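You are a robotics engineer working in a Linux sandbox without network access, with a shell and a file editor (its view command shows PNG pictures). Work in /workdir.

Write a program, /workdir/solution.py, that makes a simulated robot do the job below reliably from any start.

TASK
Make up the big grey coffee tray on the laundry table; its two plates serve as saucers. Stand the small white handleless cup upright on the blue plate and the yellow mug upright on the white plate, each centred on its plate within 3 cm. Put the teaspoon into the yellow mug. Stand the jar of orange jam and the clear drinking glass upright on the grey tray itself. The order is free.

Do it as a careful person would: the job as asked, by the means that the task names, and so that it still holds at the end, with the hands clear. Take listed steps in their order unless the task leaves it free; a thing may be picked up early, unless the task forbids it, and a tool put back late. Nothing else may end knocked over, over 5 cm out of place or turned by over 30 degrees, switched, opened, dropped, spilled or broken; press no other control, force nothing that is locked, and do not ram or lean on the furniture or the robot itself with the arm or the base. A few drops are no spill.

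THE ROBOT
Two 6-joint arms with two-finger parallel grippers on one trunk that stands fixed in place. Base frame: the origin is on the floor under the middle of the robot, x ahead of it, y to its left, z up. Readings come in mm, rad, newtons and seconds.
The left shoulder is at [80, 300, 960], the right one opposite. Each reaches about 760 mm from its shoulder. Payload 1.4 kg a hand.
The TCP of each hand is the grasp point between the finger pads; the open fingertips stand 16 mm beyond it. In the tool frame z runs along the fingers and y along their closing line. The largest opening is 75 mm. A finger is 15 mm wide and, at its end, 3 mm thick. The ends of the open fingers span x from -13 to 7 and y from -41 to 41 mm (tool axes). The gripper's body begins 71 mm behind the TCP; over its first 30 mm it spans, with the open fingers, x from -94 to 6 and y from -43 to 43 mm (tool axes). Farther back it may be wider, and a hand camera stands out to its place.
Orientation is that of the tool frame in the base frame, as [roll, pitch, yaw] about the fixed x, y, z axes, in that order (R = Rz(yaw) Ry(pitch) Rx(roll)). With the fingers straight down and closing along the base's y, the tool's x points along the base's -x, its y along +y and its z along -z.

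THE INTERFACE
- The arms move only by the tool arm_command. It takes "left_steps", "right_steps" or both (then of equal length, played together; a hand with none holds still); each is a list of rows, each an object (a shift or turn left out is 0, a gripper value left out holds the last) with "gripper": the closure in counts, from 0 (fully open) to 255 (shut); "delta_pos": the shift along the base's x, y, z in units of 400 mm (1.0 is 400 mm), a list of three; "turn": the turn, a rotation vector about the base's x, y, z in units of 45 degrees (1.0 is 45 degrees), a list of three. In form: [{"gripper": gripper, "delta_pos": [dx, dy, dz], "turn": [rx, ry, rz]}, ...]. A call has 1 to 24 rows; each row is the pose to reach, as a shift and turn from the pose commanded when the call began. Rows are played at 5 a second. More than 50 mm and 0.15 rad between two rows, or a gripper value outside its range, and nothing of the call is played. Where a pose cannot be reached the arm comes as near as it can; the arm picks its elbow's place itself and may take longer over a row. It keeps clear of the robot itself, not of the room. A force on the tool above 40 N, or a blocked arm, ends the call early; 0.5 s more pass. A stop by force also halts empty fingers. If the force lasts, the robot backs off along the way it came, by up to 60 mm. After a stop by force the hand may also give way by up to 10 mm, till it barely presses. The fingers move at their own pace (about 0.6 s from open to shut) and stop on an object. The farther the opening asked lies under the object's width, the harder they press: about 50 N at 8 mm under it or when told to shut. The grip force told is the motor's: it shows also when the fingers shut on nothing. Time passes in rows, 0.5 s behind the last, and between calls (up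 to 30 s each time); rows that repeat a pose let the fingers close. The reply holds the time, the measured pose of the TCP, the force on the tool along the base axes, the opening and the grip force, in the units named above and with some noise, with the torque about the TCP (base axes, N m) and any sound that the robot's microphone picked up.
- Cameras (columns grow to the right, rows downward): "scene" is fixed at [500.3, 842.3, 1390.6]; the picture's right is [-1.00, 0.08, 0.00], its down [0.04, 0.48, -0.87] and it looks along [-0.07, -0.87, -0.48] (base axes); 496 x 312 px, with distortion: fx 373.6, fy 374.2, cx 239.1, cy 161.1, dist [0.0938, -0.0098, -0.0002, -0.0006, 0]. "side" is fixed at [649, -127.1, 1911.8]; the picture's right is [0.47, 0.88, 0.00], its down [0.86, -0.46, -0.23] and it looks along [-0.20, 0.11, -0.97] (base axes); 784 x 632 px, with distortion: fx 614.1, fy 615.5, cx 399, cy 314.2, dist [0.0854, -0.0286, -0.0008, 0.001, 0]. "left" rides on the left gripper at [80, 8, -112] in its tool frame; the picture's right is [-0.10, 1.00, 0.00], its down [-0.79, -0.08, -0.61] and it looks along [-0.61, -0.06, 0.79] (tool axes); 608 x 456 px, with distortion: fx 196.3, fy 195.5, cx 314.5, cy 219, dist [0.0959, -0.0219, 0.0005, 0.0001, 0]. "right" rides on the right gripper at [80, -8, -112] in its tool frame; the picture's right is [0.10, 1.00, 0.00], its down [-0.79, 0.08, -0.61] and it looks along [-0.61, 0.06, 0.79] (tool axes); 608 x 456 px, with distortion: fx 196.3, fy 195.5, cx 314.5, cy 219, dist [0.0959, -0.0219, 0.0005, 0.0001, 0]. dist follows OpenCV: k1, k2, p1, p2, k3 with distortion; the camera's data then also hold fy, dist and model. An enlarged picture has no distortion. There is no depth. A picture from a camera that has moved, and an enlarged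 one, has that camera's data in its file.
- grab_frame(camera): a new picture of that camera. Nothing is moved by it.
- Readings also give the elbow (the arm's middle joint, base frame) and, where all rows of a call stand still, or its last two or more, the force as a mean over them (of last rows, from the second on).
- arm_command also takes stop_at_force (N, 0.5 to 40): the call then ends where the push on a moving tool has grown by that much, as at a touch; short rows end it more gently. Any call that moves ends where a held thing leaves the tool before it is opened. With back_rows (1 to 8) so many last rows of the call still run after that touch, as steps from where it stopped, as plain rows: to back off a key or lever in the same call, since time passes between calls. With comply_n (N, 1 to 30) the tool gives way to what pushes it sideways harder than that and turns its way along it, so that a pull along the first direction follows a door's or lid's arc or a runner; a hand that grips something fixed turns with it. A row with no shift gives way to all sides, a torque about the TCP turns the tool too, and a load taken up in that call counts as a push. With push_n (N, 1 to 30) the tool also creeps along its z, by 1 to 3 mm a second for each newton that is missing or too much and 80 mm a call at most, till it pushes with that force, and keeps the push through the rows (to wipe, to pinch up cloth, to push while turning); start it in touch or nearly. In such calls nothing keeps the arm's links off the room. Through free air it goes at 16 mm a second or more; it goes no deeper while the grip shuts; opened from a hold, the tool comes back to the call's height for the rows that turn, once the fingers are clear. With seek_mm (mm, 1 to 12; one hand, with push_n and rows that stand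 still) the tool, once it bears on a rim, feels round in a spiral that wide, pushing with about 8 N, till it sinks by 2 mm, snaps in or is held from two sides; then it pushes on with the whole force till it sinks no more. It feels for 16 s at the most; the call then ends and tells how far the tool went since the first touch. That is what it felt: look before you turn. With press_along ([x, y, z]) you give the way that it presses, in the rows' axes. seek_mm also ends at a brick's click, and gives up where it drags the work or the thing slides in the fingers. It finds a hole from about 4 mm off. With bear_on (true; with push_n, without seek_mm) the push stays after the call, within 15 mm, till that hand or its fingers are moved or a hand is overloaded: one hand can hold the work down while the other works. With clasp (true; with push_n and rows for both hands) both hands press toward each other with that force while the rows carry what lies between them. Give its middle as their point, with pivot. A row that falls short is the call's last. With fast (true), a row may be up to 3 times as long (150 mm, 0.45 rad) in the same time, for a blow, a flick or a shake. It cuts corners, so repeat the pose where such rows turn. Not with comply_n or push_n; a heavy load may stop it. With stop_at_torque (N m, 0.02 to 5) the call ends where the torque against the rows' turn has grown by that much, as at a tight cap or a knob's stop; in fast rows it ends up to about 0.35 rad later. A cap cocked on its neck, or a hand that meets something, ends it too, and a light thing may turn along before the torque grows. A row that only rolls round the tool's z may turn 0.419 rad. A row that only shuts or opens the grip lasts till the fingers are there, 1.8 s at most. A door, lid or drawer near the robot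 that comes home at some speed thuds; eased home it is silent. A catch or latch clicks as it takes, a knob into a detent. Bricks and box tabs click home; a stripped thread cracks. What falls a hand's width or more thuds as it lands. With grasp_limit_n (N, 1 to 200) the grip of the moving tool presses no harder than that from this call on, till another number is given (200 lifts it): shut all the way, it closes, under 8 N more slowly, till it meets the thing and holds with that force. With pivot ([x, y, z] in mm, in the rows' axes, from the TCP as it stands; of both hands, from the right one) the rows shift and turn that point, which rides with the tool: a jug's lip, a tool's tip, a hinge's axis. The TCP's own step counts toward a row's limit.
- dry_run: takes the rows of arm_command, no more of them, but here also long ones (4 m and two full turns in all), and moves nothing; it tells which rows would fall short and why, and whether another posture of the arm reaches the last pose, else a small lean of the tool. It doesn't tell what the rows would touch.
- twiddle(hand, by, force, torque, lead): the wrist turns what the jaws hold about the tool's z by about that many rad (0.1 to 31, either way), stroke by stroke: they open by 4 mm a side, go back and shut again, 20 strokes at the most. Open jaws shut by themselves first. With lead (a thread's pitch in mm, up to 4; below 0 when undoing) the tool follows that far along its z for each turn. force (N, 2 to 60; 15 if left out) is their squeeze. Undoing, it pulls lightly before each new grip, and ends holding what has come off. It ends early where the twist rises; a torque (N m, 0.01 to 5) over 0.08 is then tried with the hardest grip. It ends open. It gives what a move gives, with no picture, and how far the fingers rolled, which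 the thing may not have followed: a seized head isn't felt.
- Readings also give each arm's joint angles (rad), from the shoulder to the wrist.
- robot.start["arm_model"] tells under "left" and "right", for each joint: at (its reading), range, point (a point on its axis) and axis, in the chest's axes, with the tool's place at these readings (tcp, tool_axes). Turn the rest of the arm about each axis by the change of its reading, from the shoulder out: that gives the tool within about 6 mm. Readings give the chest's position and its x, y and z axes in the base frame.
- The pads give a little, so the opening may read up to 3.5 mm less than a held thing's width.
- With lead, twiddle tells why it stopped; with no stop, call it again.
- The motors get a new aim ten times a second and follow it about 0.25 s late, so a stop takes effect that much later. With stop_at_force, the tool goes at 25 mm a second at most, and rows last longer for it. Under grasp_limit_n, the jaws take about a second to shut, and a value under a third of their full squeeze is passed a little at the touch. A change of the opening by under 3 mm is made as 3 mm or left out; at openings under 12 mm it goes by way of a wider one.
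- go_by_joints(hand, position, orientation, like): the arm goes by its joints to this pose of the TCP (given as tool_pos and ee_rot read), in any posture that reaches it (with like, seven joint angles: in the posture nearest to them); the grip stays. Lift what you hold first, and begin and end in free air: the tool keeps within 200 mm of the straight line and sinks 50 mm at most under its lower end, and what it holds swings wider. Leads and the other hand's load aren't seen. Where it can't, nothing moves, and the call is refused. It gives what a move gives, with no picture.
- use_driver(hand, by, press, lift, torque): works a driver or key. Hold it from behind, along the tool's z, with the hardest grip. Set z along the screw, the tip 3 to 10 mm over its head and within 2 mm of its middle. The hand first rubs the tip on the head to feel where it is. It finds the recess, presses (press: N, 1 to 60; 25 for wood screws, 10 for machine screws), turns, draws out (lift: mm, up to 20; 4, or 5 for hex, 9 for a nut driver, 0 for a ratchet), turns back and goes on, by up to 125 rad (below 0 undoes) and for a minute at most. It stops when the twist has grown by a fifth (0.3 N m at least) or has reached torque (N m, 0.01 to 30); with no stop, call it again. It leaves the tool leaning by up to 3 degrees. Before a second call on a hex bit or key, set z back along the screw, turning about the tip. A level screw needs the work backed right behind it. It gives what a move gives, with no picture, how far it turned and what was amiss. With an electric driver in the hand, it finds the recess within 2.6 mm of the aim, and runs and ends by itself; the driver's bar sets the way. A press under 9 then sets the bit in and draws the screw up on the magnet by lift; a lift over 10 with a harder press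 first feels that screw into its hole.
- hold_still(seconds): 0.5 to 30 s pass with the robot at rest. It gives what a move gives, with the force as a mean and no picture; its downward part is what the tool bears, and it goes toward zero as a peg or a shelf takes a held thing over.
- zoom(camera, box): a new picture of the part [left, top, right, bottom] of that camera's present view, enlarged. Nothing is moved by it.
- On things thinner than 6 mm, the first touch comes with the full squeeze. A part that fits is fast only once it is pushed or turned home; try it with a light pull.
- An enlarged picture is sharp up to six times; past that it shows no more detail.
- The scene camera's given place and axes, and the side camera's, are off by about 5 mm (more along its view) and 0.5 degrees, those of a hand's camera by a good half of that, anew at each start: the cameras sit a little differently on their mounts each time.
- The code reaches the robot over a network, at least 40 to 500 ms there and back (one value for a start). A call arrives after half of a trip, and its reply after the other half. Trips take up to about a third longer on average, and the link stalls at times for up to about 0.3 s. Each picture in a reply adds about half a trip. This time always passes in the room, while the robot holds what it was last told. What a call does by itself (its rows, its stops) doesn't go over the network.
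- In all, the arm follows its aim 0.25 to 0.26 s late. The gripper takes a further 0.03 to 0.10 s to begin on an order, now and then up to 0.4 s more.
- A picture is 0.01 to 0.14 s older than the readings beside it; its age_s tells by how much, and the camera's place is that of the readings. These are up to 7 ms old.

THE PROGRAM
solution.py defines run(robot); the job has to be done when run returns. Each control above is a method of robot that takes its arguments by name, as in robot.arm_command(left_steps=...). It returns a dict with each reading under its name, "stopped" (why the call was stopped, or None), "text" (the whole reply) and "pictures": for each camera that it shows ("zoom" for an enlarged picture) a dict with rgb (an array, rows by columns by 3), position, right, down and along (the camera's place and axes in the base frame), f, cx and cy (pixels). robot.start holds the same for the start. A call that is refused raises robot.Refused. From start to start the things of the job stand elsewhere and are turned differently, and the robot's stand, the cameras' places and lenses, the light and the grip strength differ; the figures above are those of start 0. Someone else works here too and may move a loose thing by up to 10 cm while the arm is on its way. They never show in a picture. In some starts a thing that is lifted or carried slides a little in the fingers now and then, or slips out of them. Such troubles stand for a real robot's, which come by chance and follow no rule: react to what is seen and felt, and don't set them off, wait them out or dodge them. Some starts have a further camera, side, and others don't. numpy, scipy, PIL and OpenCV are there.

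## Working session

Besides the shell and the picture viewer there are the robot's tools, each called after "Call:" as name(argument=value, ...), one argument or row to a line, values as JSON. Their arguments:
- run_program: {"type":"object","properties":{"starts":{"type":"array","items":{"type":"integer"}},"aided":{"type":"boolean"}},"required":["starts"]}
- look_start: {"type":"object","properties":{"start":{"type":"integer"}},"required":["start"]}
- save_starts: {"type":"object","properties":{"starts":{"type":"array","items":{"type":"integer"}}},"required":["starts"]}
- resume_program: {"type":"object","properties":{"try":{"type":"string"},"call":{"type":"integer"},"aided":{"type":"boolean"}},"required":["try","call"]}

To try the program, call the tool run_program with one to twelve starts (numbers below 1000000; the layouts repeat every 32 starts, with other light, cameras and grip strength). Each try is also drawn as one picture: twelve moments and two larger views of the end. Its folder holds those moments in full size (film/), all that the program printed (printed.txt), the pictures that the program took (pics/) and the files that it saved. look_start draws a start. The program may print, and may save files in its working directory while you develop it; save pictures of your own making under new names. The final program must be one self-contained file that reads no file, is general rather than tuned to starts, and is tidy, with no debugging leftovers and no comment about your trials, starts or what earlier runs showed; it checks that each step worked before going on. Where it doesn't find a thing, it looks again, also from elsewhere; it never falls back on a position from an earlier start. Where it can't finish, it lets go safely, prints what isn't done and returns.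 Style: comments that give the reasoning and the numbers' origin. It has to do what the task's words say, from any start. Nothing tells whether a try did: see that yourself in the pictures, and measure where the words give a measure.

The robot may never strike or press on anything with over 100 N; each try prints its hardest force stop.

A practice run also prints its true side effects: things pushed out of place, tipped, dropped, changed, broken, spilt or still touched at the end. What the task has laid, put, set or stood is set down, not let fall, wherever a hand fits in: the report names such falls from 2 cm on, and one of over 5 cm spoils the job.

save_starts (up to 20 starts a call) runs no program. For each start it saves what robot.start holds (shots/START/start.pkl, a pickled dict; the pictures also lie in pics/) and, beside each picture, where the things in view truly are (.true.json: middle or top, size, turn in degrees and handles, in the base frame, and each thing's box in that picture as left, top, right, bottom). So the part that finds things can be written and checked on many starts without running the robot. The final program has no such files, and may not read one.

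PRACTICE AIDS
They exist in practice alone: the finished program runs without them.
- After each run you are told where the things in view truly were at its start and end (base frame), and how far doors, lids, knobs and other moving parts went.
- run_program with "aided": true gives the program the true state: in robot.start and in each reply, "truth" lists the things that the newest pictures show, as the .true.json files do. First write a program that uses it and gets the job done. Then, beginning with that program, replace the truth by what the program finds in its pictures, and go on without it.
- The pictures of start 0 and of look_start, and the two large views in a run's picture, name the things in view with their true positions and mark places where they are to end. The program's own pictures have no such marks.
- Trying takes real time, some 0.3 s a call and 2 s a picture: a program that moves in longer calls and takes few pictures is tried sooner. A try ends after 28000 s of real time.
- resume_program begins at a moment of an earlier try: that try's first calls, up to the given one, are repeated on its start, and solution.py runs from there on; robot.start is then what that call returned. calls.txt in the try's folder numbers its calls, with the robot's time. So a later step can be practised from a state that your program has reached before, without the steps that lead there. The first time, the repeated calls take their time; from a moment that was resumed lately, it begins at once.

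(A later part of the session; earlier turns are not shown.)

```bash
cd /workdir && cat src/d_world.py
```

```text
SEARCH_STEP = 9.0
LANDMARKS = 'blue plate', 'white plate', 'tray'
SLIDE = spread(4, 5)     # how much a held thing may move in the fingers between two looks


def TRACE(*args, **more):
    pass


def area(centre, half_x, half_y):
    """A grid of places on a surface."""
    return vectors(*grid(*(np.arange(-half, half + 1, SEARCH_STEP) for half in (half_x, half_y)))) + centre[:2]


def within_reach():
    """All places on the table that a hand can get to."""
    places = area(np.array([520, 0]), 260, 860)
    return places[np.min([norm(places - arm_root(side)[:2], axis=1) for side in (1, -1)], 0) < 720]


def spoon_in_mug(mug, toward, lean, roll, tip_offset):
    """Poses of the spoon with its tip on the mug's bottom and its handle leaning toward a heading."""
    return (shift(*mug.place()) @ spin(Z, toward) @ shift(tip_offset, 0, MUG_BOTTOM) @ spin(Y, np.pi / 2 + lean)
            @ spin(X, roll) @ shift(*-Spoon.SPINE[-1]))


class World:
    """Where the things are, kept up to date from the pictures."""
    SEEN = 0.6           # share of a thing's usual evidence from which it counts as seen
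    ALIGNED = 0.33       # plates and tray give about 0.5 where the camera is right, under 0.3 where it is not
    WIDE_FIT = (14, 11, 8, 6, 4, 3, 2, 1.5, 1, 1)

    def __init__(self, robot):
        self.robot, self.state = robot, Filter()
        self.arms = {name: Arm(robot, name, self.state) for name in ('right', 'left')}
        self.things = {name: Thing(self.state, name, shape) for name, shape in SHAPES.items()}
        self.cameras = {name: arm.camera for name, arm in self.arms.items()}
        for name, picture in robot.start['pictures'].items():
            if name not in self.cameras:
                self.cameras[name] = Piece(self.state)
                self.cameras[name].put(camera_pose(picture), spread((5, 5, 10), 0.5))   # as the task states
        self.aligned = []

    def known(self):
        return [thing for thing in self.things.values() if thing.anchor is not None]

    def save(self):
        state = self.state
        return (state.mean.copy(), state.prior.copy(), state.cov.copy(),
                [(thing.anchor, thing.arm) for thing in self.things.values()])

    def load(self, saved):
        self.state.mean, self.state.prior, self.state.cov = (a.copy() for a in saved[:3])
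        for thing, (anchor, arm) in zip(self.things.values(), saved[3]):
            thing.anchor, thing.arm = anchor, arm

    def best_of(self, attempt, options, needed):
        """Runs attempt from the present estimate for each option and keeps the best outcome, if good enough."""
        before, outcomes = self.save(), []
        for option in options:
            outcomes.append((attempt(option) or 0.0, self.save()))
            self.load(before)
        score, saved = max(outcomes, key=lambda outcome: outcome[0])
        TRACE('best_of', ['%.2f' % o[0] for o in outcomes])
        if score >= needed:
            self.load(saved)
        return score >= needed

    def take(self, name, around=None):
        """A picture from that camera, or its enlargement around some points; a list, empty if out of sight."""
        camera = self.cameras[name]
        if around is None:
            return [View(self.robot.grab_frame(camera=name)['pictures'][name], camera)]
        whole = View(self.robot.start['pictures'][name], camera)
        polygon = whole.silhouette(around)
        if polygon is None:
            return []
        low, high = (np.clip(corner[0], 0, whole.size - 1) for corner in (polygon.min(0), polygon.max(0)))
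        if (high - low).min() < 16:
            return []
        return [View(self.robot.zoom(camera=name, box=[int(v) for v in (*low, *high)])['pictures']['zoom'], camera)]

    def refresh(self, views):
        """Brings the views' poses, and what covers what in them, up to the present estimate."""
        for view in views:
            view.eye = view.camera.pose()
            parts = {thing: [thing.hull()] for thing in self.known() if thing.shape.tall}
            parts[None] = [part for arm in self.arms.values() for part in arm.parts(view.camera is arm.camera)]
            view.covers = {owner: [polygon for polygon in map(view.silhouette, hulls) if polygon is not None]
                           for owner, hulls in parts.items()}

    def fit(self, views, things, reaches=(5, 4, 3, 2, 1.5, 1, 1), final=False):
        """Moves things, cameras and arm errors until the outlines lie on the pictures' edges (Gauss-Newton).

        Only the final fit on a set of pictures enters the filter, so that no picture counts twice.
        """
        state, prior_weight = self.state, inv(self.state.cov)
        self.refresh(views)
        free = {(view, thing): view.free(thing) for view in views for thing in things if thing not in view.counted}
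        twists = {piece: state.twists(piece) for piece in {*things, *(view.camera for view in views)}}
        for reach in reaches:
            weight, pull = prior_weight.copy(), prior_weight @ (state.prior - state.mean)
            for view in views:
                view.eye = view.camera.pose()
            for (view, thing), pixels in free.items():
                found = view.offsets(thing, reach, pixels)
                if found:
                    points, gain, offset, trust = found
                    rows = np.c_[gain, np.cross(points, gain)] @ (twists[thing] - twists[view.camera])
                    weight += rows.T @ (rows * trust[:, None])
                    pull += rows.T @ (trust * offset)
            state.mean += np.linalg.solve(weight, pull)
        if final:
            state.prior, state.cov = state.mean.copy(), inv(weight)
            for view in views:
                view.counted.update(things)
        self.refresh(views)

    def match(self, views, thing):
        """The mean evidence for the thing where it is believed, or None if too little of it is in sight."""
        score, shown = np.array([view.evidence(thing, thing.pose()[None], 1.0, view.free(thing))
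                                 for view in views])[..., 0].T
        least = 0.25 if thing.arm or thing.leans() else 0.4       # fingers or mug always hide a part
        return score.sum() / shown.sum() if shown.max() > least else None

    def turn_camera(self, view, turn):
        """Makes the likeliest change of the unknowns that turns and shifts a camera so."""
        state = self.state
        rows = state.twists(view.camera)
        gain = state.cov @ rows.T @ inv(rows @ state.cov @ rows.T)
        state.mean += gain @ np.r_[place_of(turn), turn_between(np.eye(4), turn)]

    def aim(self, view, things, span):
        """Turns a camera's estimate by up to span, so that most of the things' outline falls on edges."""
        self.refresh([view])
        steps = np.linspace(-span, span, 19)
        a, b, c = grid(steps, steps, steps[::3])
        turns = view.eye @ spin(X, a) @ spin(Y, b) @ spin(Z, c) @ inv(view.eye)
        score = sum(view.evidence(thing, inv(turns) @ thing.pose(), 40 * span, view.free(thing), 2)[0]
                    * thing.shape.radius for thing in things)
        self.turn_camera(view, turns[score.argmax()])

    def beyond_tray(self, points):
        """How far each point lies outside the tray's flat floor."""
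        return (np.abs(transform(inv(self.things['tray'].pose()), points)[..., :2]) - Tray.FLAT).max(-1)

    def ground(self, points):
        """The height of table, tray or plate under each point."""
        height = TABLE + np.interp(self.beyond_tray(points), *Tray.PROFILE, right=0)
        for name in LANDMARKS[:2]:
            from_middle = norm(points[..., :2] - self.things[name].place()[:2], axis=-1)
            height = np.maximum(height, TRAY_FLOOR + np.interp(from_middle, *Plate.PROFILE, right=-np.inf))
        return height

    def standing(self, thing, x, y, heading):
        """Poses in which the thing stands level at x, y."""
        if thing.name in LANDMARKS:
            return shift(x, y, TABLE if thing.name == 'tray' else TRAY_FLOOR) @ spin(Z, heading)
        return shift(x, y, self.ground(vectors(x, y, TABLE))) @ spin(Z, heading)

    def fallen(self, thing, way, x, y, heading):
        """Poses in which it lies that way with its middle over x, y, rocked as low as rims and plates let it."""
        way = way @ shift(z=-thing.shape.height / 2)
        surface = thing.shape.surface()
        underside = surface[transform(way, surface)[:, Z] < (-15 if thing.shape.tall else 15)]
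        poses = shift(x, y) @ spin(Z, heading) @ (spin(Y, np.arange(-28, 29, 7) * DEG) @ way)[:, None]
        points = transform(poses, underside)
        heights = (self.ground(points) - points[..., Z]).max(-1)
        return raised(poses[heights.argmin(0), np.arange(len(x))], heights.min(0))

    def search(self, views, thing, pose_of, tries, steps, anywhere=False):
        """The likeliest poses of a thing, well apart, from a grid of tries that is refined round its best points.

        pose_of makes poses from the columns of tries; a step in any column moves the outline by about SEARCH_STEP.
        """
        self.refresh(views)
        free = [view.free(thing, anywhere) for view in views]
        moves = vectors(*grid(*(np.array([-1, 0, 1]) * step / 3 if step else [0] for step in steps)))
        for slack, thin in ((SEARCH_STEP / 2, 3), (SEARCH_STEP / 6, 1)):
            poses = np.concatenate([pose_of(*chunk.T) for chunk in chunks(tries, 500)])
            score = sum(view.evidence(thing, poses, slack, pixels, thin)[0] for view, pixels in zip(views, free))
            order = np.argsort(-score)
            tries = (tries[order[:80], None] + moves).reshape(-1, len(steps))
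        best, ends = [], box((-thing.shape.radius, thing.shape.radius), [0], [0])
        for pose in poses[order[:400]]:
            if len(best) < 3 and all(np.abs(transform(pose - other, ends)).max() > 12 for other in best):
                best.append(pose)
        return best

    def search_at_rest(self, views, thing, places, way=None):
        """The likeliest poses of a thing that stands on one of these places, or has fallen there that way."""
        pose_of = functools.partial(self.standing, thing) if way is None else functools.partial(self.fallen, thing, way)
        turns = thing.shape.turns if way is None else 2 * np.pi
        turn = SEARCH_STEP / thing.shape.radius * bool(turns)
        index, heading = grid(np.arange(len(places)), np.arange(0, turns, 1.5 * turn) if turns else [0])
        return self.search(views, thing, pose_of, np.c_[places[index], heading], (SEARCH_STEP, SEARCH_STEP, turn), True)

    def search_in_mug(self, views):
        """The likeliest poses of the spoon leaning in the mug, to any side and rolled any way."""
        def pose_of(toward, lean, roll):
            # At rest the handle lies on the rim, so the lean tells where the tip stands.
            return spoon_in_mug(mug, toward, lean, roll, 29 - (mug.shape.height - MUG_BOTTOM) * np.tan(lean))

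        mug = self.things['mug']
        tries = box(np.arange(0, 360, 9), (20, 26, 32, 38), np.arange(0, 360, 45)) * DEG
        return self.search(views, self.things['spoon'], pose_of, tries, np.array([9, 6, 45]) * DEG)

    def settle(self, views, thing, poses):
        """Fits a thing from each of the poses and keeps the best; if none is good enough, it is marked as lost."""
        def attempt(pose):
            if thing.arm:
                thing.put(to_tool @ pose, SLIDE, thing.arm)
            else:
                thing.rest(pose, 15)
            self.fit(views, [thing], (4, 3, 2, 1.5, 1))
            return self.match(views, thing)

        to_tool = thing.arm and inv(thing.arm.pose())
        thing.lost = True
        self.update(views)       # the other things hold the cameras in place meanwhile
        for view in views:
            view.counted.discard(thing)
        thing.lost = not self.best_of(attempt, poses, self.SEEN * thing.shape.usual)
        self.refresh(views)

    def find(self, views, thing, places, fallen=False):
        """Seeks a thing at rest, where it was and on these places, and tells whether it is found."""
        poses = [] if thing.missing() else [thing.pose()]
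        for way in [None, *thing.shape.falls] if fallen else [None]:
            poses += self.search_at_rest(views, thing, places, way)
        if thing.name == 'spoon' and (fallen or thing.leans()) and not self.things['mug'].missing():
            poses += self.search_in_mug(views)
        self.settle(views, thing, poses)
        if thing.name == 'mug' and not thing.lost:
            self.find_handle(views)
        return not thing.lost

    def find_anywhere(self, views, thing):
        """Seeks a thing in the likeliest places first, and then all over the table, fallen too."""
        if thing.anchor is not None:
            places = area(thing.place(), 207, 207)
        else:
            places = area(self.things['tray'].place(), *Tray.FLAT) if thing.name == 'spoon' else within_reach()
        if not self.find(views, thing, places, fallen=thing.lost):
            self.find(views, thing, within_reach(), fallen=True)

    def find_tray(self, view):
        """Finds plates and tray with a camera whose pitch is still doubtful; their sizes settle that pitch."""
        blue, white, tray = (self.things[name] for name in LANDMARKS)

        def add(thing, places, others):
            thing.rest(self.search_at_rest([view], thing, places)[0], 100)
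            self.fit([view], others + [thing], self.WIDE_FIT)
            return self.match([view], thing)

        def attempt(pitch):
            eye = view.camera.pose()
            self.turn_camera(view, eye @ spin(X, pitch) @ inv(eye))
            add(blue, within_reach(), [])
            add(white, area(blue.place(), 300, 300), [blue])
            between = (blue.place() + white.place()) / 2
            add(tray, area(between, 110, 60), [blue, white])
            return self.landmark_match(view)

        return self.best_of(attempt, np.array([0, -4, 4, -8, 8]) * DEG, self.ALIGNED)

    def landmark_match(self, view):
        matches = [self.match([view], self.things[name]) for name in LANDMARKS]
        return np.mean([match for match in matches if match is not None] or 0)

    def align(self, view):
        """Ties a camera to the plates and the tray, finding these first if need be."""
        landmarks = [self.things[name] for name in LANDMARKS]

        def attempt(span):
            self.aim(view, landmarks, span)
            self.fit([view], landmarks, self.WIDE_FIT)
            return self.landmark_match(view)

        if landmarks[0].anchor is None:
            aligned = self.find_tray(view)
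        else:
            aligned = self.best_of(attempt, np.array([3, 6, 12]) * DEG, self.ALIGNED)
        if aligned:
            self.fit([view], landmarks, (2, 1.5, 1), final=True)
        return aligned

    def find_handle(self, views):
        """The heading of the mug's handle: the one that puts most of its loop on yellow beside the mug."""
        mug, headings = self.things['mug'], np.arange(0, 360, 5) * DEG
        score = np.zeros(len(headings))
        for view in views:
            pixels = view.project(transform(inv(view.eye) @ mug.pose() @ spin(Z, headings), MUG_HANDLE))
            beside = view.free(self.things['tray'])[view.lookup(pixels)]
            score += ((view.likeness(pixels, mug.shape.colour) - 0.5) * beside).sum(1)
        score = sum(np.roll(score, k) for k in (-1, 0, 1))
        mug.rest(mug.pose() @ spin(Z, headings[score.argmax()]))

    def find_in_hand(self, views, thing):
        """Seeks a held thing that may have slid or swung between the pads."""
        arm, tool = thing.arm, thing.arm.pose()
        holds = thing.shape.holds(thing.local(), arm.opening)

        def pose_of(index, swing, twist, ahead, out):
            return (tool @ shift(ahead, 0, PADS + out) @ spin(Y, swing) @ spin(Z, twist) @ shift(z=-PADS)
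                    @ holds[index.astype(int)])

        tries = vectors(*grid(range(len(holds)), np.arange(-35, 36, 5) * DEG, [0], (-7, 0, 7), (-6, 0, 6)))
        self.settle(views, thing, [thing.pose()] + self.search(views, thing, pose_of, tries, (0, 5 * DEG, 6 * DEG, 7, 6)))

    def find_hand(self, views, thing):
        """Finds a hand by its load in the other cameras: where its own sees no known thing, it may be 2 cm off."""
        own = [view for view in views if view.camera is thing.arm.camera]
        pose, offsets = thing.pose(), box(*[np.arange(-18, 19, 6)] * 3)
        found = self.search([view for view in views if view not in own], thing,
                            lambda *offset: shift(*offset) @ pose, offsets, (6, 6, 6))
        self.state.loosen(thing.arm.left_over[:3], 10)
        self.turn_camera(own[0], found[0] @ inv(pose))

    def present(self):
        return [thing for thing in self.things.values() if not thing.missing()]

    def seen(self, views, thing, share=SEEN):
        """Whether the thing shows where it is believed; None if it is out of sight."""
        match = self.match(views, thing)
        return None if match is None else bool(match > share * thing.shape.usual)

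    def update(self, views):
        """Enters into the filter what these views show where it is believed."""
        fresh = [thing for thing in self.present() if any(thing not in view.counted for view in views)]
        self.fit(views, [thing for thing in fresh if self.seen(views, thing)], (2, 1.5, 1, 1), final=True)
        for thing in self.known():
            self.state.loosen(thing.slot[:2], 0.5)     # keeps the filter open to corrections

    def take_all(self, around):
        return [view for name in self.aligned for view in self.take(name, around)]

    def glance(self, arm, wanted):
        """The pictures that it takes to check these things from this hand."""
        views = self.take(arm.name)
        for thing in wanted:
            if thing.name == 'spoon' and (thing.arm or thing.leans()):     # one camera tells its swing poorly
                views += self.take_all(thing.place() + box(*[(-85, 85)] * 3))
            elif thing.shape.faint:
                views += self.take(arm.name, thing.hull())
        return views

    def look(self, arm, *wanted):
        """Updates all that this hand's camera sees.

        What does not show where it was is sought round about, with the other cameras' help.
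        """
        views = self.glance(arm, wanted)
        self.fit(views, self.present())
        doubtful = [thing for thing in self.present() if not (thing.arm or thing.leans()) and (
            not self.seen(views, thing, 0.75) if thing in wanted else self.seen(views, thing, 0.5) is False)]
        if doubtful:
            # Things may be moved by 10 cm, and may still have been on their way: all pictures are taken anew.
            views = self.take_all(np.vstack([thing.place() + box((-130, 130), (-130, 130), (0, 100)) for thing in doubtful]))
            views += self.glance(arm, wanted)
            self.fit(views, [thing for thing in self.present() if thing not in doubtful], self.WIDE_FIT[2:])
            self.fit(views, self.present())
            for thing in doubtful:
                if not self.seen(views, thing, 0.8):
                    self.find(views, thing, area(thing.place(), 126, 126))
        for thing in wanted:
            if thing.leans():
                self.settle(views, thing, self.search_in_mug(views))
            elif thing.arm:
                thing.lost = False
                if thing.name == 'spoon' or not self.seen(views, thing, 0.75):
                    self.find_in_hand(views, thing)
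                if thing.lost and any(view.camera is not arm.camera for view in views):
                    self.find_hand(views, thing)
                    self.find_in_hand(views, thing)
        self.update(views)
        TRACE('look', self, views, arm)

    def survey(self):
        """With all cameras, from where the hands are now: checks every thing and seeks those that are missing."""
        whole = {name: self.take(name)[0] for name in self.cameras}
        for name in 2 * list(whole):      # a camera that misses the tray at first may find it by another's hint
            if name not in self.aligned and self.align(whole[name]):
                self.aligned.append(name)
        if not self.aligned:
            return
        views, tray = [whole[name] for name in self.aligned], self.things['tray'].place()
        for name in self.aligned:
            for side in (1, 0, -1):       # the table left of the tray, the tray, and the table right of it
                if not (side and name in self.arms and self.arms[name].side != side):
                    views += self.take(name, tray + box((-170, 110), np.array([-180, 180]) + 400 * side, (0, 100)))
        self.fit(views, self.present(), self.WIDE_FIT[2:])
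        for thing in self.things.values():
            if thing.arm is None and (thing.missing() or not self.seen(views, thing, 0.75)):
                self.find_anywhere(views, thing)
        self.update(views)
        TRACE('look', self, views, None)
```

```bash
cd /workdir && cat src/e_arm.py src/f_plan.py
```

```text
# ------------------------------------------------------------------------------------------------- moving

class Arm:
    """One arm: its readings, the estimate of their errors, and moves given as true poses."""
    # Errors that explain the hand cameras' true poses to about 1 mm: a zero for each joint, and a shift and
    # a lean of the arm's root. The means are the arm's sag. What is left over changes from place to place.
    ERROR_MEAN = np.array([0, 1.2, 0, 0, 0, 0, 0, 0, 0, 0, -0.85, 0]) * DEG
    ERROR_SPREAD = np.r_[np.array([1.2, 1.5, 1.2, 3, 3, 3]) * DEG, spread(12, (1, 1, 0.1))]
    LEFT_OVER = spread(1.5, 0.3)

    def __init__(self, robot, name, state):
        self.robot, self.name, self.state = robot, name, state
        self.side = 1 if name == 'left' else -1
        self.errors = state.add(self.ERROR_SPREAD, self.ERROR_MEAN)
        self.left_over = state.add(self.LEFT_OVER)
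        self.joints = None
        self.note(robot.start)
        self.camera = Piece(state)
        self.camera.put(inv(self.read) @ camera_pose(robot.start['pictures'][name]), spread(3, 0.3), self)
        self.fingers = Thing(state, 'fingers', Fingers())
        self.fingers.put(np.eye(4), spread(0.3, 0.1), self)

    def note(self, reply):
        """Takes over the readings of a reply."""
        joints = np.delete(reply[self.name + '_joint angles'], 2)
        if self.joints is not None:
            self.state.forget(self.left_over, self.LEFT_OVER, np.exp(-norm(joints - self.joints) / 0.5))
        self.joints, self.opening = joints, reply[self.name + '_grip_width']
        self.read = frame(reply[self.name + '_tool_pos'],
                          Rotation.from_euler('xyz', reply[self.name + '_ee_rot']).as_rotvec())

    def slots(self):
        return np.r_[self.errors, self.left_over]

    def corrections(self):
        errors, root = self.state.mean[self.errors], shift(*arm_root(self.side))
        return (errors[:6], root @ frame(errors[6:9], errors[9:]) @ inv(root),
                frame(*self.state.mean[self.left_over].reshape(2, 3)))

    def pose(self, joints=None):
        """The tool's true pose, at present or at other joint readings."""
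        zeros, root, left_over = self.corrections()
        return root @ forward((self.joints if joints is None else joints) + zeros, self.side)[-1] @ left_over

    def joints_for(self, poses):
        """The joint readings at which the tool truly has these poses."""
        zeros, root, left_over = self.corrections()
        return inverse(inv(root) @ poses @ inv(left_over), self.side) - zeros

    def parts(self, from_own_camera):
        """Convex parts of the arm, as points, that may hide something from a camera."""
        hand = fingers(self.opening) + PALM + ([] if from_own_camera else CAMERA_BRACKET)
        pose = self.pose()
        parts = [transform(pose, part) for part in hand]
        if not from_own_camera:
            knots, girth = [place_of(f) for f in forward(self.joints, self.side)[:4]], box(*[(-45, 45)] * 3)
            parts += [np.vstack([p + girth for p in np.linspace(a, b, 5)]) for a, b in zip(knots, knots[1:])]
        return parts

    def command(self, rows):
        reply = self.robot.arm_command(**{self.name + '_steps': rows})
        self.note(reply)
        if reply['stopped']:
            raise Trouble('the %s arm stopped: %s' % (self.name, reply['stopped']))

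    def play(self, poses):
        """Plays poses, given as they would read, as rows.

        Rows count from the pose last commanded. Reckoning them from the pose last read instead carries the
        joints' sag along, so the readings end near the poses asked for.
        """
        origin = self.read
        for first in range(0, len(poses), 24):
            batch = poses[first:first + 24]
            self.command([{'delta_pos': ((place_of(pose) - place_of(origin)) / 400).tolist(),
                           'turn': (turn_between(origin, pose) / (45 * DEG)).tolist()} for pose in batch])
            origin = batch[-1]

    def follow(self, joint_path, step):
        """Passes through these joint readings with rows of at most step mm, easing in and out."""
        knots = np.concatenate([[self.read], forward(np.array(joint_path), self.side)[-1]])
        rows_needed = np.maximum(norm(np.diff(place_of(knots), axis=0), axis=1),
                                 300 * norm(turn_between(knots[:-1], knots[1:]), axis=1)) / step
        marks = np.r_[0, np.cumsum(rows_needed + 1e-6)]
        count = int(marks[-1] + 2.6)
        pace = np.minimum(1, np.minimum(np.arange(count), np.arange(count)[::-1]) * 0.5 + 0.35)
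        along = np.interp(np.cumsum(pace) / pace.sum() * marks[-1], marks, np.arange(len(knots)))
        index = np.minimum(along.astype(int), len(knots) - 2)
        self.play([blend(knots[i], knots[i + 1], at - i) for i, at in zip(index, along)])

    def straight(self, goal, step=12):
        """Moves the tool on a straight line to a true pose."""
        start = self.pose()
        self.follow(self.joints_for(np.array([blend(start, goal, s) for s in (0.25, 0.5, 0.75, 1)])), step)

    def height_over(self, goal, up=UP):
        return place_of(self.pose() - goal) @ up

    def descend(self, goal, up=UP, within=2.0):
        """Comes down to a true pose, or in from that side, in shrinking moves, and tells whether it got there.

        The joints' friction puts the tool some 10 mm off whenever it turns back, but hardly while it goes on.
        """
        for _ in range(7):
            left = self.height_over(goal, up)
            if left < within:
                break
            self.straight(raised(goal, 0 if left < 9 else 4 if left < 22 else 14, up), 10)
        return self.height_over(goal, up) < within + 2

    def rise(self, height):
        """Goes straight up; a new load first sags the soft joints by up to 25 mm, which is made up for."""
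        goal = raised(self.pose(), height)
        for _ in range(3):
            if self.height_over(goal) < -8:
                self.straight(goal, 10)

    def touch_down(self, goal):
        """Comes down to where a surface is expected, and on until the tool sinks no more.

        The joints are too soft for a touch to show in the force, and their friction can swallow one push,
        so it takes two pushes in vain to tell a touch; while still high, four. Heights are known to 7 mm.
        """
        self.descend(raised(goal, 4))
        in_vain = 0
        for _ in range(8):
            before = self.height_over(goal)
            self.straight(raised(goal, before - 5), 4)
            in_vain = in_vain + 1 if before - self.height_over(goal) < 1.5 else 0
            if in_vain >= (2 if self.height_over(goal) < 4 else 4) or self.height_over(goal) < -7:
                break
        TRACE('touch', self.height_over(goal))

    def grip(self, opening):
        self.command([{'gripper': int(round(255 * (1 - opening / FULL_OPENING)))}])

    def hand(self, opening=None):
        """Points all over the hand, in the tool's frame."""
        return np.vstack(fingers(self.opening if opening is None else opening) + PALM + CAMERA_BRACKET)

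    def lookout(self, heading, reach, height, tilt):
        """A pose high over the table's edge from which the camera overlooks the table; heading is inward."""
        turn = -self.side * heading * DEG
        return shift(*arm_root(self.side)[:2], height) @ spin(Z, turn) @ shift(reach) @ pointing(0, tilt * DEG)


# ----------------------------------------------------------------------------------------------- planning

SHOULDER_UP = np.array([0, -1, 0, 0, 0, 0])
# A wall gets 20 mm of play on either side and the handle 12 mm; the jar's lid leaves 8 mm.
OPENING = {'mug': 44.0, 'cup': 44.0, 'glass': 44.0, 'spoon': 32.0, 'jar': FULL_OPENING}
# Heights over a pose from which it is approached: the fingers clear a rim by 20 mm, a load clears
# a plate's rim by as much, and the spoon's tip the mug's.
HOVER, PUT_HOVER, DIP_HOVER = 45.0, 35.0, 95.0
MARGIN = 20.0        # the joints' friction puts a moving tool up to 10 mm off its way


def obstacles(world, ignore):
    """The things at rest as upright cylinders: middle, radius and top."""
    for thing in world.known():
        if thing.arm or thing.name == 'tray':
            continue
        if thing.name == 'mug':
            yield from ((point, 10, point[Z] + 8) for point in transform(thing.pose(), MUG_HANDLE[::2]))
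        if thing in ignore:
            continue
        if thing.name == 'spoon':
            yield from ((point, 10, point[Z]) for point in transform(thing.pose(), Spoon.SPINE[::3]))
        else:       # one that lies takes a row of them
            axis = box([0], [0], np.linspace(0, thing.shape.height, int(1 + 3.5 * np.sin(thing.tilt()))))
            top = thing.hull()[:, Z].max()
            yield from ((point, thing.shape.radius, top) for point in transform(thing.pose(), axis))


def gap_to(out, up):
    """Distance to a solid from how far out of its side and over its top a point is; negative inside."""
    return np.where((out > 0) & (up > 0), np.hypot(out, up), np.maximum(out, up))


def clearance(world, poses, points, ignore=()):
    """For each tool pose: the least distance of these tool points from the table and what is on it."""
    points = transform(poses, points)
    x, y, z = np.moveaxis(points.astype(np.float32), -1, 0)
    gaps = z - TABLE
    for middle, radius, top in obstacles(world, ignore):
        gaps = np.minimum(gaps, gap_to(np.hypot(x - float(middle[X]), y - float(middle[Y])) - radius, z - float(top)))
    tray = world.things['tray']
    if tray.anchor is not None:
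        gaps = np.minimum(gaps, gap_to(np.abs(world.beyond_tray(points) - 10) - 10, z - TABLE - Tray.height))
        # The back of the table is crowded: socks and a box beside the work, appliances behind the tray.
        back, left = x - tray.place()[X], y - tray.place()[Y]
        gaps = np.minimum(gaps, gap_to(np.maximum(100 - back, np.minimum(left + 245, 505 - left)), z - TABLE - 50))
        gaps = np.minimum(gaps, gap_to(240 - back, z - TABLE - 200))
    return gaps.min(-1)


def shoulder_raise(world, arm, joints, points):
    """For each of the joint readings: how far the shoulder has to rise for these tool points to be clear."""
    raise_by, tight = np.zeros(len(joints)), np.arange(len(joints))
    while len(tight) and raise_by.max() < 0.8:
        poses = arm.pose(joints[tight] + raise_by[tight, None] * SHOULDER_UP)
        tight = tight[np.concatenate([clearance(world, part, points) for part in chunks(poses, 100)]) < MARGIN]
        raise_by[tight] += 0.01
    return raise_by


def low_way(world, arm, path, points, load):
    """Bends a path inward or outward so that the load would not fall far, nor off the table, if it slipped."""
    lanes = np.arange(-160, 161, 20)
    poses = arm.pose(path)
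    outward = spin(Z, heading_of(place_of(poses) - arm_root(arm.side)))[:, :3, X]
    joints = arm.joints_for(np.concatenate([raised(poses, lane, outward.T) for lane in lanes]))
    cells = vectors(*grid(lanes / 20, range(len(path))))
    usable = (joint_room(joints) > 0.05) | (cells[:, 0] == 0)
    joints, cells = joints[usable], cells[usable]
    spots = transform(arm.pose(joints + shoulder_raise(world, arm, joints, points)[:, None] * SHOULDER_UP), load)
    fall = spots[..., Z].min(1) - TABLE
    near_edge = np.maximum(world.things['tray'].place()[X] - 100 - spots[..., X].mean(1), 0)
    risk = 1 + (fall / 40)**2 + (near_edge / 30)**2
    costs = (cdist(cells, cells, 'chebyshev') == 1) * (cdist(joints, joints) + 1e-6) * (risk + risk[:, None])
    first, last = np.flatnonzero(cells[:, 0] == 0)[[0, -1]]
    onward, way = dijkstra(costs, indices=last, return_predecessors=True)[1], [first]
    while way[-1] != last:
        way.append(onward[way[-1]])
    return joints[way]


def route(world, arm, goal):
    """Joint readings from here to the goal's, with the shoulder raised as far as hand and load need to pass.

    Blending the joints keeps within their ranges, and raising the shoulder is always within reach.
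    """
    path, points = np.linspace(arm.joints, goal, int(norm(goal - arm.joints) / 0.05) + 2), arm.hand()
    for thing in world.known():
        if thing.arm is arm:
            load = transform(thing.local(), thing.shape.surface())
            points = np.vstack([points, load])
            path = low_way(world, arm, path, points[::2], load)
    # Rise early and sink late, since the arm cuts corners.
    steps = np.abs(np.arange(len(path)) - np.arange(len(path))[:, None])
    raise_by = np.maximum(shoulder_raise(world, arm, path, points) - 0.04 * np.maximum(steps - 1, 0), 0).max(1)
    return np.vstack([path + raise_by[:, None] * SHOULDER_UP, goal])


def merit(world, arm, poses, hovers, points, ignore=()):
    """How well the arm can come to each pose from its hover: 1 with room to spare, under 0 not at all."""
    result = np.minimum(np.minimum(joint_room(arm.joints_for(poses)), joint_room(arm.joints_for(hovers))) / 0.2, 1)
    for able in chunks(np.flatnonzero(result > 0), 100):
        room = np.minimum(*(clearance(world, ends[able], points, ignore) for ends in (poses, hovers)))
        result[able] = np.minimum(result[able], room / MARGIN)
    return result


def wrist_strain(arm, poses):
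    """How far the wrist is swung and rolled from its middle."""
    return norm(arm.joints_for(poses)[..., 4:] - (np.pi / 2, 0), axis=-1)


def vessel_grips(shape, side, tilt, heading):
    """Tool poses in a vessel's frame. The vessels are wider than the hand opens, so it pinches their wall
    from above, with the vessel to one side of it; the jar it takes across the lid."""
    finger = transform(pointing(0, tilt), FINGER)
    lowest = finger[..., Z].min(-1)
    if isinstance(shape, Jar):
        bite, radius, lean = 19, 0, 0          # down to the neck under the lid
    else:
        # A flat finger lies in the round wall as a chord, which grows too long when it is deep and tilted.
        bite = np.interp(tilt, np.array([35, 60]) * DEG, (25, 17))
        radius, lean = shape.radius - shape.wall / 2, shape.flare
    along = np.where(finger[..., Z] < (lowest + bite)[..., None], finger[..., X], np.nan)
    middle = 0.5 * (np.nanmean(along, -1) + 0.5 * (np.nanmin(along, -1) + np.nanmax(along, -1)))
    return (spin(Z, heading) @ shift(0, -side * radius, shape.height) @ spin(X, side * lean)
            @ shift(-middle, 0, -lowest - bite) @ pointing(0, tilt))


def plan_vessel(world, arm, thing, spot):
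    """The best tool pose in which to take a vessel that is to stand on the spot, and its merit."""
    headings = np.arange(0, 360, 8) * DEG
    # Tilted backward, a finger's broad side would lie in a wall; the lid allows that, and a fallen jar may need it.
    side, tilt, heading = grid((1, -1), np.arange(-45 if thing.name == 'jar' else 0, 61, 5) * DEG, headings)
    grips, hand = vessel_grips(thing.shape, side, tilt, heading), arm.hand(OPENING[thing.name])[::2]
    takes, puts = thing.pose() @ grips, shift(*spot) @ grips
    take = merit(world, arm, takes, raised(takes, HOVER, thing.way_in()), hand, [thing])
    put = merit(world, arm, puts, raised(puts, PUT_HOVER), hand, [thing])
    both = np.minimum(take, np.repeat(put.reshape(-1, len(headings)).max(1), len(headings)))   # any heading will do
    score = both * np.exp(-0.17 * wrist_strain(arm, takes) - 0.7 * np.abs(tilt - 25 * DEG))
    best = np.argmax(np.where(both > 0, score, both))
    TRACE('plan', arm.name, thing.name, side[best], round(tilt[best] / DEG), round(heading[best] / DEG), take[best], both[best])
    return takes[best], min(score[best], both[best])


def plan_put(world, arm, thing, spot):
    """The best tool pose that stands the held vessel upright on the spot, and its merit."""
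    poses = shift(*spot) @ spin(Z, np.arange(0, 360, 4) * DEG) @ inv(thing.local())
    put = merit(world, arm, poses, raised(poses, PUT_HOVER), arm.hand(OPENING[thing.name])[::2])
    best = np.argmax(np.where(put > 0, put * (1 - 0.15 * wrist_strain(arm, poses)), put))
    return poses[best], put[best]


def plan_dip(world, arm, spoon_in_hand, coarse=1):
    """The best tool pose that stands a spoon, held so, bowl down in the mug, and its merit."""
    mug = world.things['mug']
    toward, roll, lean = grid(np.arange(0, 360, 10 * coarse) * DEG, np.arange(0, 360, 10 * coarse) * DEG,
                              np.arange(4, 29, 4 * coarse) * DEG)
    # The part inside the mug is centred in its mouth, a little to the bowl's favour as that is wider.
    poses = spoon_in_mug(mug, toward, lean, roll, -28 * np.tan(lean)) @ inv(spoon_in_hand)
    hand = arm.hand(20)
    dip = merit(world, arm, poses, raised(poses, DIP_HOVER), hand[norm(hand, axis=1) > 40][::3], [world.things['spoon']])
    score = np.where(dip > 0, dip * (1 - 1.5 * lean**2), dip)
    best = score.argmax()
    return poses[best], score[best]


def plan_spoon(world, arm):
    """The best tool pose in which to take the spoon's handle by its edges, fingertips on the surface, and its merit."""
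    spoon = world.things['spoon']
    askews = np.array([0, -8, 8, -16, 16]) * DEG       # the closing fingers turn the light spoon into line
    end_on, tilt, askew = grid((0, np.pi), np.arange(-50, 36, 8) * DEG, askews)
    lowest = transform(pointing(0, tilt), FINGER)[..., Z].min(-1)
    grips = spin(Z, end_on) @ shift(0, 0, -lowest) @ pointing(0, tilt)
    tip_middle = transform(grips, np.array([[0, 0, FINGERTIP - 3]]))[:, 0]
    handle = spoon.pose() @ Spoon.GRIP
    under_handle = levelled(handle, max(world.ground(place_of(handle)[None])[0], handle[Z, 3] - 5))
    takes = under_handle @ spin(Z, askew) @ shift(-tip_middle[:, X]) @ grips
    hand = arm.hand(OPENING['spoon'])
    take = merit(world, arm, takes, raised(takes, HOVER), hand[hand[:, Z] < -20][::2], [spoon]) - np.abs(askew)
    for first in range(0, len(take), len(askews)):
        group = slice(first, first + len(askews))
        if take[group].max() > 0:
            take[group] = np.minimum(take[group], plan_dip(world, arm, inv(takes[first]) @ spoon.pose(), 2)[1])
    best = np.argmax(np.where(take > 0, take * (1 - 0.3 * np.abs(askew) - 0.1 * np.abs(tilt)), take))
    TRACE('plan', arm.name, 'spoon', round(end_on[best] / DEG), round(tilt[best] / DEG), round(askew[best] / DEG), take[best])
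    return takes[best], take[best]
```

```bash
cd /workdir && cat src/g_job.py src/z_dev.py build.py
```

```text
# ------------------------------------------------------------------------------------------------ the job

# The spoon follows the mug at once: it has to leave the tray's front before the jar and the glass stand
# there, and without the cup the hand has more room to dip it.
GOALS = {'mug': 'white plate', 'spoon': 'mug', 'cup': 'blue plate', 'jar': 'tray', 'glass': 'tray'}
TRIES = 5
# Poses to overlook the table from: heading (degrees inward), reach, height and tilt. The first is where an
# idle arm waits, out of the other's way; the others look more steeply, inward and outward.
LOOKOUTS = (6, 200, 1150, 42), (28, 300, 1130, 30), (-20, 300, 1130, 30)


class Job:
    def __init__(self, robot):
        self.robot, self.world = robot, World(robot)
        self.things, self.arms = self.world.things, self.world.arms
        self.busy = None       # the arm that is out over the table
        self.origin = None     # the tool's pose and the surface's height where the held thing was taken
        self.stood = set()     # the vessels that were set down; one that merely fell into place is set down anew

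    def held(self):
        return next((thing for thing in self.things.values() if thing.arm), None)

    # ---- getting about and looking

    def travel(self, arm, goal, higher=0.0):
        """Takes an arm to a true pose, or by a raised shoulder that many mm over it, round all that is known."""
        if self.busy not in (None, arm):
            self.park(self.busy)
        self.busy = arm
        joints = arm.joints_for(goal) + SHOULDER_UP * higher / norm(place_of(goal) - arm_root(arm.side))
        arm.follow(route(self.world, arm, joints), 22 if self.held() else 40)

    def park(self, arm, lookout=LOOKOUTS[0]):
        self.travel(arm, arm.lookout(*lookout))
        self.busy = None

    def wake(self, arm):
        """Lifts a hand off the table, where it may stand between things, and checks its camera by its fingers."""
        x, y, _ = place_of(arm.pose())
        heading = heading_of((x, y, 0) - arm_root(arm.side))
        # Straight up, until the fingers are over all things; up there the wrist reaches only tilted outward.
        arm.straight(shift(x, y, TABLE + 180) @ pointing(heading, 30 * DEG) @ spin(Z, heading), 35)
        self.park(arm)
        views = self.world.take(arm.name, transform(arm.pose(), box((-40, 14), (-45, 45), (-35, 20))))
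        self.world.fit(views, [arm.fingers], final=True)

    def overview(self):
        """Checks the whole table with the hands clear, and from elsewhere too as long as something is missing."""
        self.world.survey()
        for lookout in LOOKOUTS[1:]:
            if any(thing.missing() for thing in self.things.values()) or not set(self.arms) <= set(self.world.aligned):
                for arm in self.arms.values():
                    self.park(arm, lookout)
                self.world.survey()
                for arm in self.arms.values():
                    self.park(arm)

    def sight(self, arm, *things):
        self.world.look(arm, *things)
        for thing in things:
            if thing.lost:
                raise Trouble('the %s is not seen where it should be' % thing.name)

    # ---- places and grips

    def tray_spot(self, thing, near):
        """A free place on the tray's floor, near that point if there is a choice."""
        tray = self.things['tray']
        inside = vectors(*grid(*(np.arange(-half, half + 1, 5) for half in Tray.FLAT)), 0)
        places = transform(tray.pose(), inside)[:, :2]
        room = (Tray.FLAT - np.abs(inside[:, :2])).min(1) - thing.shape.radius
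        taken = list(obstacles(self.world, [thing]))
        if thing.name == 'jar' and not self.is_done('glass'):      # the nearest place is left to the glass
            taken.append((self.tray_spot(self.things['glass'], near), SHAPES['glass'].radius, np.inf))
        for middle, radius, top in taken:
            gap = norm(places - middle[:2], axis=1) - radius - thing.shape.radius
            room = np.minimum(room, gap if top < TABLE + 40 else gap / 2)      # fingers must fit beside tall things
        return np.r_[places[np.argmax(np.minimum(room, 20) - 0.03 * norm(places - near[:2], axis=1))], TRAY_FLOOR]

    def spot(self, thing, goal, arm):
        """Where the thing is to stand on a plate or the tray; on its way by the tray, where both arms reach."""
        if goal.name != 'tray':
            return np.r_[goal.place()[:2], PLATE_WELL]
        return self.tray_spot(thing, arm_root(arm.side if GOALS[thing.name] == 'tray' else 0))

    def plan(self, thing):
        """The arm, the grip and the goal for a thing; the goal is the tray if no arm reaches both thing and plate."""
        arms = [arm for arm in self.arms.values() if arm.name in self.world.aligned]
        for name in [GOALS[thing.name]] + ['tray'] * GOALS[thing.name].endswith('plate'):
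            goal = self.things[name]
            plans = {arm: plan_spoon(self.world, arm) if thing.name == 'spoon'
                     else plan_vessel(self.world, arm, thing, self.spot(thing, goal, arm)) for arm in arms}
            arm = max(arms, key=lambda arm: plans[arm][1], default=None)
            if arm and plans[arm][1] > 0:
                return arm, plans[arm][0], goal
        raise Trouble('no grip on the %s is within reach' % thing.name)

    # ---- the steps

    def approach(self, thing):
        """Brings an open hand over the thing, and follows it if it is moved meanwhile."""
        for _ in range(4):
            arm, grip, goal = self.plan(thing)
            planned_at = thing.pose()
            arm.grip(OPENING[thing.name])
            # The first look is from over the tallest thing, in case one of them stands in the way by now.
            for higher in (max(TABLE + 150 - raised(grip, HOVER, thing.way_in())[Z, 3], 10), 0):
                self.travel(arm, raised(thing.moved_since(planned_at) @ grip, HOVER, thing.way_in()), higher)
                self.sight(arm, thing)
                if norm(thing.place() - place_of(planned_at)) > 12:
                    break
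            else:
                return arm, thing.moved_since(planned_at) @ grip, goal
        raise Trouble('the %s keeps moving' % thing.name)

    def take(self, thing):
        """Grips and lifts the thing, and gives the goal that this grip suits."""
        arm, grip, goal = self.approach(thing)
        planned_at = thing.pose()
        if thing.name == 'spoon':
            arm.touch_down(grip)
        else:
            arm.descend(grip, thing.way_in())
        self.sight(arm, thing)
        miss = place_of(inv(arm.pose()) @ thing.moved_since(planned_at) @ grip)
        TRACE('miss', miss)
        if norm(miss) > 10:
            raise Trouble('the fingers did not get round the %s' % thing.name)
        self.origin = arm.pose(), thing.hull()[:, Z].min()
        self.stood.discard(thing.name)
        thing.put(inv(arm.pose()) @ thing.pose(), SLIDE, arm)
        arm.grip(0)
        TRACE('width', thing.name, arm.opening)
        self.feel_load(thing)
        arm.rise(25)
        self.watch_load(thing)
        return goal

    @staticmethod
    def holds(thing):
        """Empty fingers shut to nothing; a wall or the handle holds them 1.5 to 9 mm apart, the lid 60 mm."""
        low, high = (50, 66) if thing.name == 'jar' else (0.7, 16)
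        return thing.arm is not None and low < thing.arm.opening < high

    def feel_load(self, thing):
        if not self.holds(thing):
            raise Trouble('the fingers do not hold the %s' % thing.name)

    def watch_load(self, thing, *others):
        """Measures how the held thing lies in the fingers now."""
        self.feel_load(thing)
        thing.put(thing.local(), SLIDE, thing.arm)
        self.sight(thing.arm, thing, *others)

    def stand(self, thing, goal):
        """Stands the held vessel upright on a plate or the tray."""
        arm = thing.arm
        spot = self.spot(thing, goal, arm)
        for _ in range(4):
            put, quality = plan_put(self.world, arm, thing, spot)
            TRACE('put', spot, quality)
            if quality <= 0:
                raise Trouble('held like this, the %s does not get to its place' % thing.name)
            self.travel(arm, raised(put, PUT_HOVER))
            self.watch_load(thing, *[goal] * (goal.name != 'tray'))
            spot = self.spot(thing, goal, arm)
            if norm(thing.place()[:2] - spot[:2]) < 20 and thing.tilt() < 8 * DEG:
                break
        else:
            raise Trouble('the %s does not come over its place' % thing.name)
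        arm.touch_down(levelled(shift(*spot - thing.place()) @ thing.pose(), spot[Z]) @ inv(thing.local()))
        self.watch_load(thing)
        TRACE('stands', thing.place() - spot)
        if thing.hull()[:, Z].min() - spot[Z] > 6 or thing.tilt() > 10 * DEG:
            raise Trouble('the %s does not come to stand' % thing.name)
        rest = levelled(thing.pose(), spot[Z])
        arm.grip(FULL_OPENING if thing.name == 'jar' else 30)
        thing.rest(rest)
        self.stood.add(thing.name)
        arm.rise(HOVER)
        self.sight(arm, thing)

    def dip(self, spoon, mug):
        """Stands the held spoon in the mug, bowl down, and lets it lean on the rim."""
        def aim():
            return mug.moved_since(mug_at) @ standing @ inv(spoon.local())

        def tip():
            return transform(spoon.pose(), Spoon.SPINE)[-1] - mug.place()

        arm = spoon.arm
        for _ in range(4):
            dip, quality = plan_dip(self.world, arm, spoon.local())
            TRACE('dip', quality, (dip @ spoon.local())[:3, X], dip[:3, Z])
            if quality <= 0:
                raise Trouble('held like this, the spoon does not get into the mug')
            mug_at, standing = mug.pose(), dip @ spoon.local()
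            self.travel(arm, raised(dip, DIP_HOVER))
            self.watch_load(spoon, mug)
            if norm(place_of(aim() - arm.pose())[:2]) < 20 and norm(turn_between(arm.pose(), aim())) < 8 * DEG:
                break
        else:
            raise Trouble('the spoon does not come over the mug')
        arm.descend(raised(aim(), 70))
        self.watch_load(spoon, mug)
        TRACE('tip', tip())
        if norm(tip()[:2]) > 25:       # the mouth is 33 mm in radius
            raise Trouble('the spoon misses the mug')
        if not arm.descend(raised(aim(), 2), within=4):
            raise Trouble('the spoon does not go down into the mug')
        self.feel_load(spoon)
        TRACE('tip', tip())
        rest = spoon.pose()
        arm.grip(OPENING['spoon'])
        spoon.put(rest, SLIDE)
        arm.straight(raised(arm.pose() @ shift(z=-45), 25))      # back off the handle
        self.travel(arm, arm.pose(), 70)
        self.sight(arm, mug, spoon)

    def move(self, thing):
        """Brings a thing to its goal; if that fails with the thing still in the fingers, it is tried once more."""
        goal = self.take(thing)
        deliver = self.dip if thing.name == 'spoon' else self.stand
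        if not self.attempt(deliver, thing, goal):
            self.feel_load(thing)
            thing.arm.rise(DIP_HOVER if thing.name == 'spoon' else PUT_HOVER)
            deliver(thing, goal)

    def put_back(self, thing):
        """Sets the held thing down where it came from, with the hand as it was then."""
        arm, (grip, surface) = thing.arm, self.origin
        arm.rise(PUT_HOVER)
        lowest = transform(grip @ thing.local(), thing.shape.surface())[:, Z].min()
        put = raised(grip, max(surface - lowest, 0))
        self.travel(arm, raised(put, PUT_HOVER))
        arm.touch_down(put)

    def put_down(self, thing):
        """Lowers the held thing where it is, onto whatever is there."""
        thing.arm.touch_down(raised(thing.arm.pose(), TABLE - thing.hull()[:, Z].min()))

    def clear_hands(self):
        """Lets go of what is still held, once it rests on something, and takes the hand out of the way."""
        thing = self.held()
        if thing:
            for lower in (self.put_back, self.put_back, self.put_down):
                if not self.holds(thing) or self.attempt(lower, thing):
                    break
            thing.arm.grip(OPENING[thing.name])
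            thing.rest(levelled(thing.pose(), TABLE))
            thing.lost = True
        if self.busy:
            self.busy.rise(np.clip(TABLE + 130 - self.busy.pose()[Z, 3], 0, HOVER))
            self.park(self.busy)

    # ---- the whole

    def attempt(self, step, *arguments, times=1):
        """Runs a step, again if need be, and tells whether it went through."""
        for _ in range(times):
            try:
                step(*arguments)
                return True
            except (Trouble, self.robot.Refused) as trouble:
                print('Trouble:', trouble)
                TRACE('TROUBLE', trouble)
        return False

    def is_done(self, name):
        thing, goal = self.things[name], self.things[GOALS[name]]
        if thing.missing() or goal.missing() or thing.arm:
            return False
        off_centre = norm(thing.place()[:2] - goal.place()[:2])
        if name == 'spoon':
            return thing.leans() and off_centre < goal.shape.radius
        if name not in self.stood or thing.tilt() > 5 * DEG:
            return False
        if goal.name == 'tray':
            return self.world.ground(thing.place()[None])[0] == TRAY_FLOOR
        return off_centre < 20      # 30 mm are allowed

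    def next_thing(self, tries):
        for name, goal in GOALS.items():
            found = not (self.things[name].missing() or self.things[goal].missing())
            if found and tries[name] < TRIES and not self.is_done(name):
                return self.things[name]
        return None

    def do(self):
        """Works on until a look at the whole table, with the hands clear, shows nothing left that could be tried."""
        tries = dict.fromkeys(GOALS, 0)
        for arm in self.arms.values():
            self.attempt(self.wake, arm, times=3)
        while True:
            self.attempt(self.clear_hands, times=3)
            self.attempt(self.overview, times=2)
            if self.held() or not self.next_thing(tries):
                break
            while thing := self.next_thing(tries):
                tries[thing.name] += 1
                if not self.attempt(self.move, thing):
                    break
        left = ['the %s (%s)' % item for item in GOALS.items() if not self.is_done(item[0])]
        print('Not done: ' + ', '.join(left) if left else 'The tray is made up.')


def run(robot):
    Job(robot).do()


# ======================= development only =======================
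import pickle as _pk, traceback as _tb, time as _tm
_LOG, _TRUTH, _N, _SNAPS, _PICS, _C = [], {}, [0], [], [], [0]
_NAMES = {'small cup': 'cup', 'mug': 'mug', 'apricot jam jar': 'jar', 'drinking glass': 'glass', 'teaspoon': 'spoon'}
_SAVE = True


def _draw(w, v):
    im = v.image.clip(0, 255).astype(np.uint8).copy()
    for t in w.known():
        P = t.shape.outline(place_of(inv(t.pose()) @ v.eye)[None])[0][0]
        Q = transform(inv(v.eye) @ t.pose(), P); u = v.project(Q)[Q[:, 2] > 30]; f = v.free(t)[v.lookup(u)]
        for a in u[f > 0]:
            cv2.circle(im, (int(a[0] * 16), int(a[1] * 16)), 20, (255, 0, 0) if t.lost else (0, 255, 0) if t.arm else (255, 0, 255), -1, cv2.LINE_AA, 4)
    return im


def _state_line(w, views, only=None):
    out = []
    for t in w.known():
        if only and t.name not in only: continue
        m = w.match(views, t); s = '%s %s%s' % (t.name.split()[0], '-' if m is None else '%.2f' % (m / t.shape.usual), '!LOST' if t.lost else '')
        if t.name in _TRUTH and m is not None:
            c = transform(t.pose(), np.array([[0, 0, t.shape.height / 2]]))[0]
            if t.name == 'mug': c = c + 19.5 * t.pose()[:3, 0]
            s += str((c - _TRUTH[t.name]['centre']).round().astype(int).tolist()).replace(' ', '')
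        if t.arm:
            L = t.local()
            s += ' HELD tilt %.1f(%s)' % (np.arccos(min(1, t.pose()[2, 2])) / DEG, _TRUTH.get(t.name, {}).get('tilt'))
            s += ' x%s z%s' % (L[:3, 0].round(2).tolist(), L[:3, 2].round(2).tolist()) if t.name == 'spoon' else ''
            s += ' at %s' % L[:3, 3].round().tolist()
        if m is not None or t.lost: out.append(s)
    return '; '.join(out)


def TRACE(tag, *a):
    if tag == 'look':
        w, views, arm = a
        if _SAVE:
            for i, v in enumerate(views[:14 if arm is None else 6]):
                cv2.imwrite('ov%02d_%d.jpg' % (_N[0], i), _draw(w, v)[..., ::-1], [cv2.IMWRITE_JPEG_QUALITY, 80])
        _LOG.append('look#%d %s n=%d: %s' % (_N[0], arm and arm.name, len(views), _state_line(w, views))); _N[0] += 1
    else:
        _LOG.append(tag + ' ' + ' '.join(str(np.round(x, 2)) if isinstance(x, (float, np.floating, np.ndarray)) else str(x) for x in a))


def _snap(w, kind, args):
    st = w.state
    _SNAPS.append(dict(n=_N[0], kind=kind, args=args, pic=len(_PICS), state=(st.mean.copy(), st.prior.copy(), st.cov.astype(np.float64)),
                       things={n: (t.anchor, t.arm and t.arm.name, t.lost) for n, t in w.things.items()},
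                       arms={n: (a.joints, a.opening, a.read) for n, a in w.arms.items()}, aligned=list(w.aligned), truth=dict(_TRUTH)))


def _hook(name):
    old = getattr(World, name)

    def new(w, *a, **k):
        _snap(w, name, ([x.name for x in a], k))
        r = old(w, *a, **k)
        _SNAPS[-1]['truth'], _SNAPS[-1]['end'] = dict(_TRUTH), len(_PICS)
        return r
    setattr(World, name, new)


class _Rec:
    def __init__(s, r):
        s._r, s.start, s.Refused = r, r.start, r.Refused

    def __getattr__(s, n):
        def f(**k):
            r = getattr(s._r, n)(**k); _C[0] += 1
            for p in (r.get('pictures') or {}).values():
                _PICS.append((n, k, {a: b for a, b in p.items() if a != 'rgb'}))
            for t in r.get('truth') or []:
                if t['name'] in _NAMES and 'centre' in t: _TRUTH[_NAMES[t['name']]] = t
            if n == 'arm_command':
                h = 'left' if 'left_steps' in k else 'right'; st = k[h + '_steps']
                _LOG.append('  c%d t%.0f %s rows%d %s pos%s F%s w%.1f g%.0f %s %s' % (_C[0], r['clock'], h[0], len(st), 'G%d' % st[-1]['gripper'] if 'gripper' in st[-1] else np.round(np.array(st[-1]['delta_pos']) * 400, 1).tolist(), r[h + '_tool_pos'], r[h + '_contact_force'], r[h + '_grip_width'], r[h + '_grasp_force'], r['stopped'] or '', ' | '.join(l for l in r['text'].split('\n') if 'reach' in l or 'sound' in l or 'heard' in l)))
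            return r
        return f


_run = run


def run(robot):
    t0 = _tm.process_time()
    _hook('look'); _hook('survey')
    try:
        _run(_Rec(robot))
    except Exception:
        _LOG.append(_tb.format_exc()); print(_tb.format_exc()[-400:])
    _LOG.append('cpu %.0f s, calls %d' % (_tm.process_time() - t0, _C[0]))
    open('trace.txt', 'w').write('\n'.join(_LOG) + '\n')
    start = dict(robot.start); start['pictures'] = {n: {a: b for a, b in p.items() if a != 'rgb'} for n, p in start['pictures'].items()}
    _pk.dump((start, _SNAPS, _PICS), open('snaps.pkl', 'wb'))
import glob,sys
src=''.join(open(f).read() for f in sorted(glob.glob('/workdir/src/[a-y]_*.py')))
open('/workdir/core.py','w').write(src)
if 'dev' in sys.argv: open('/workdir/solution.py','w').write(src+open('/workdir/src/z_dev.py').read())
if 'final' in sys.argv: open('/workdir/solution.py','w').write(src)
```

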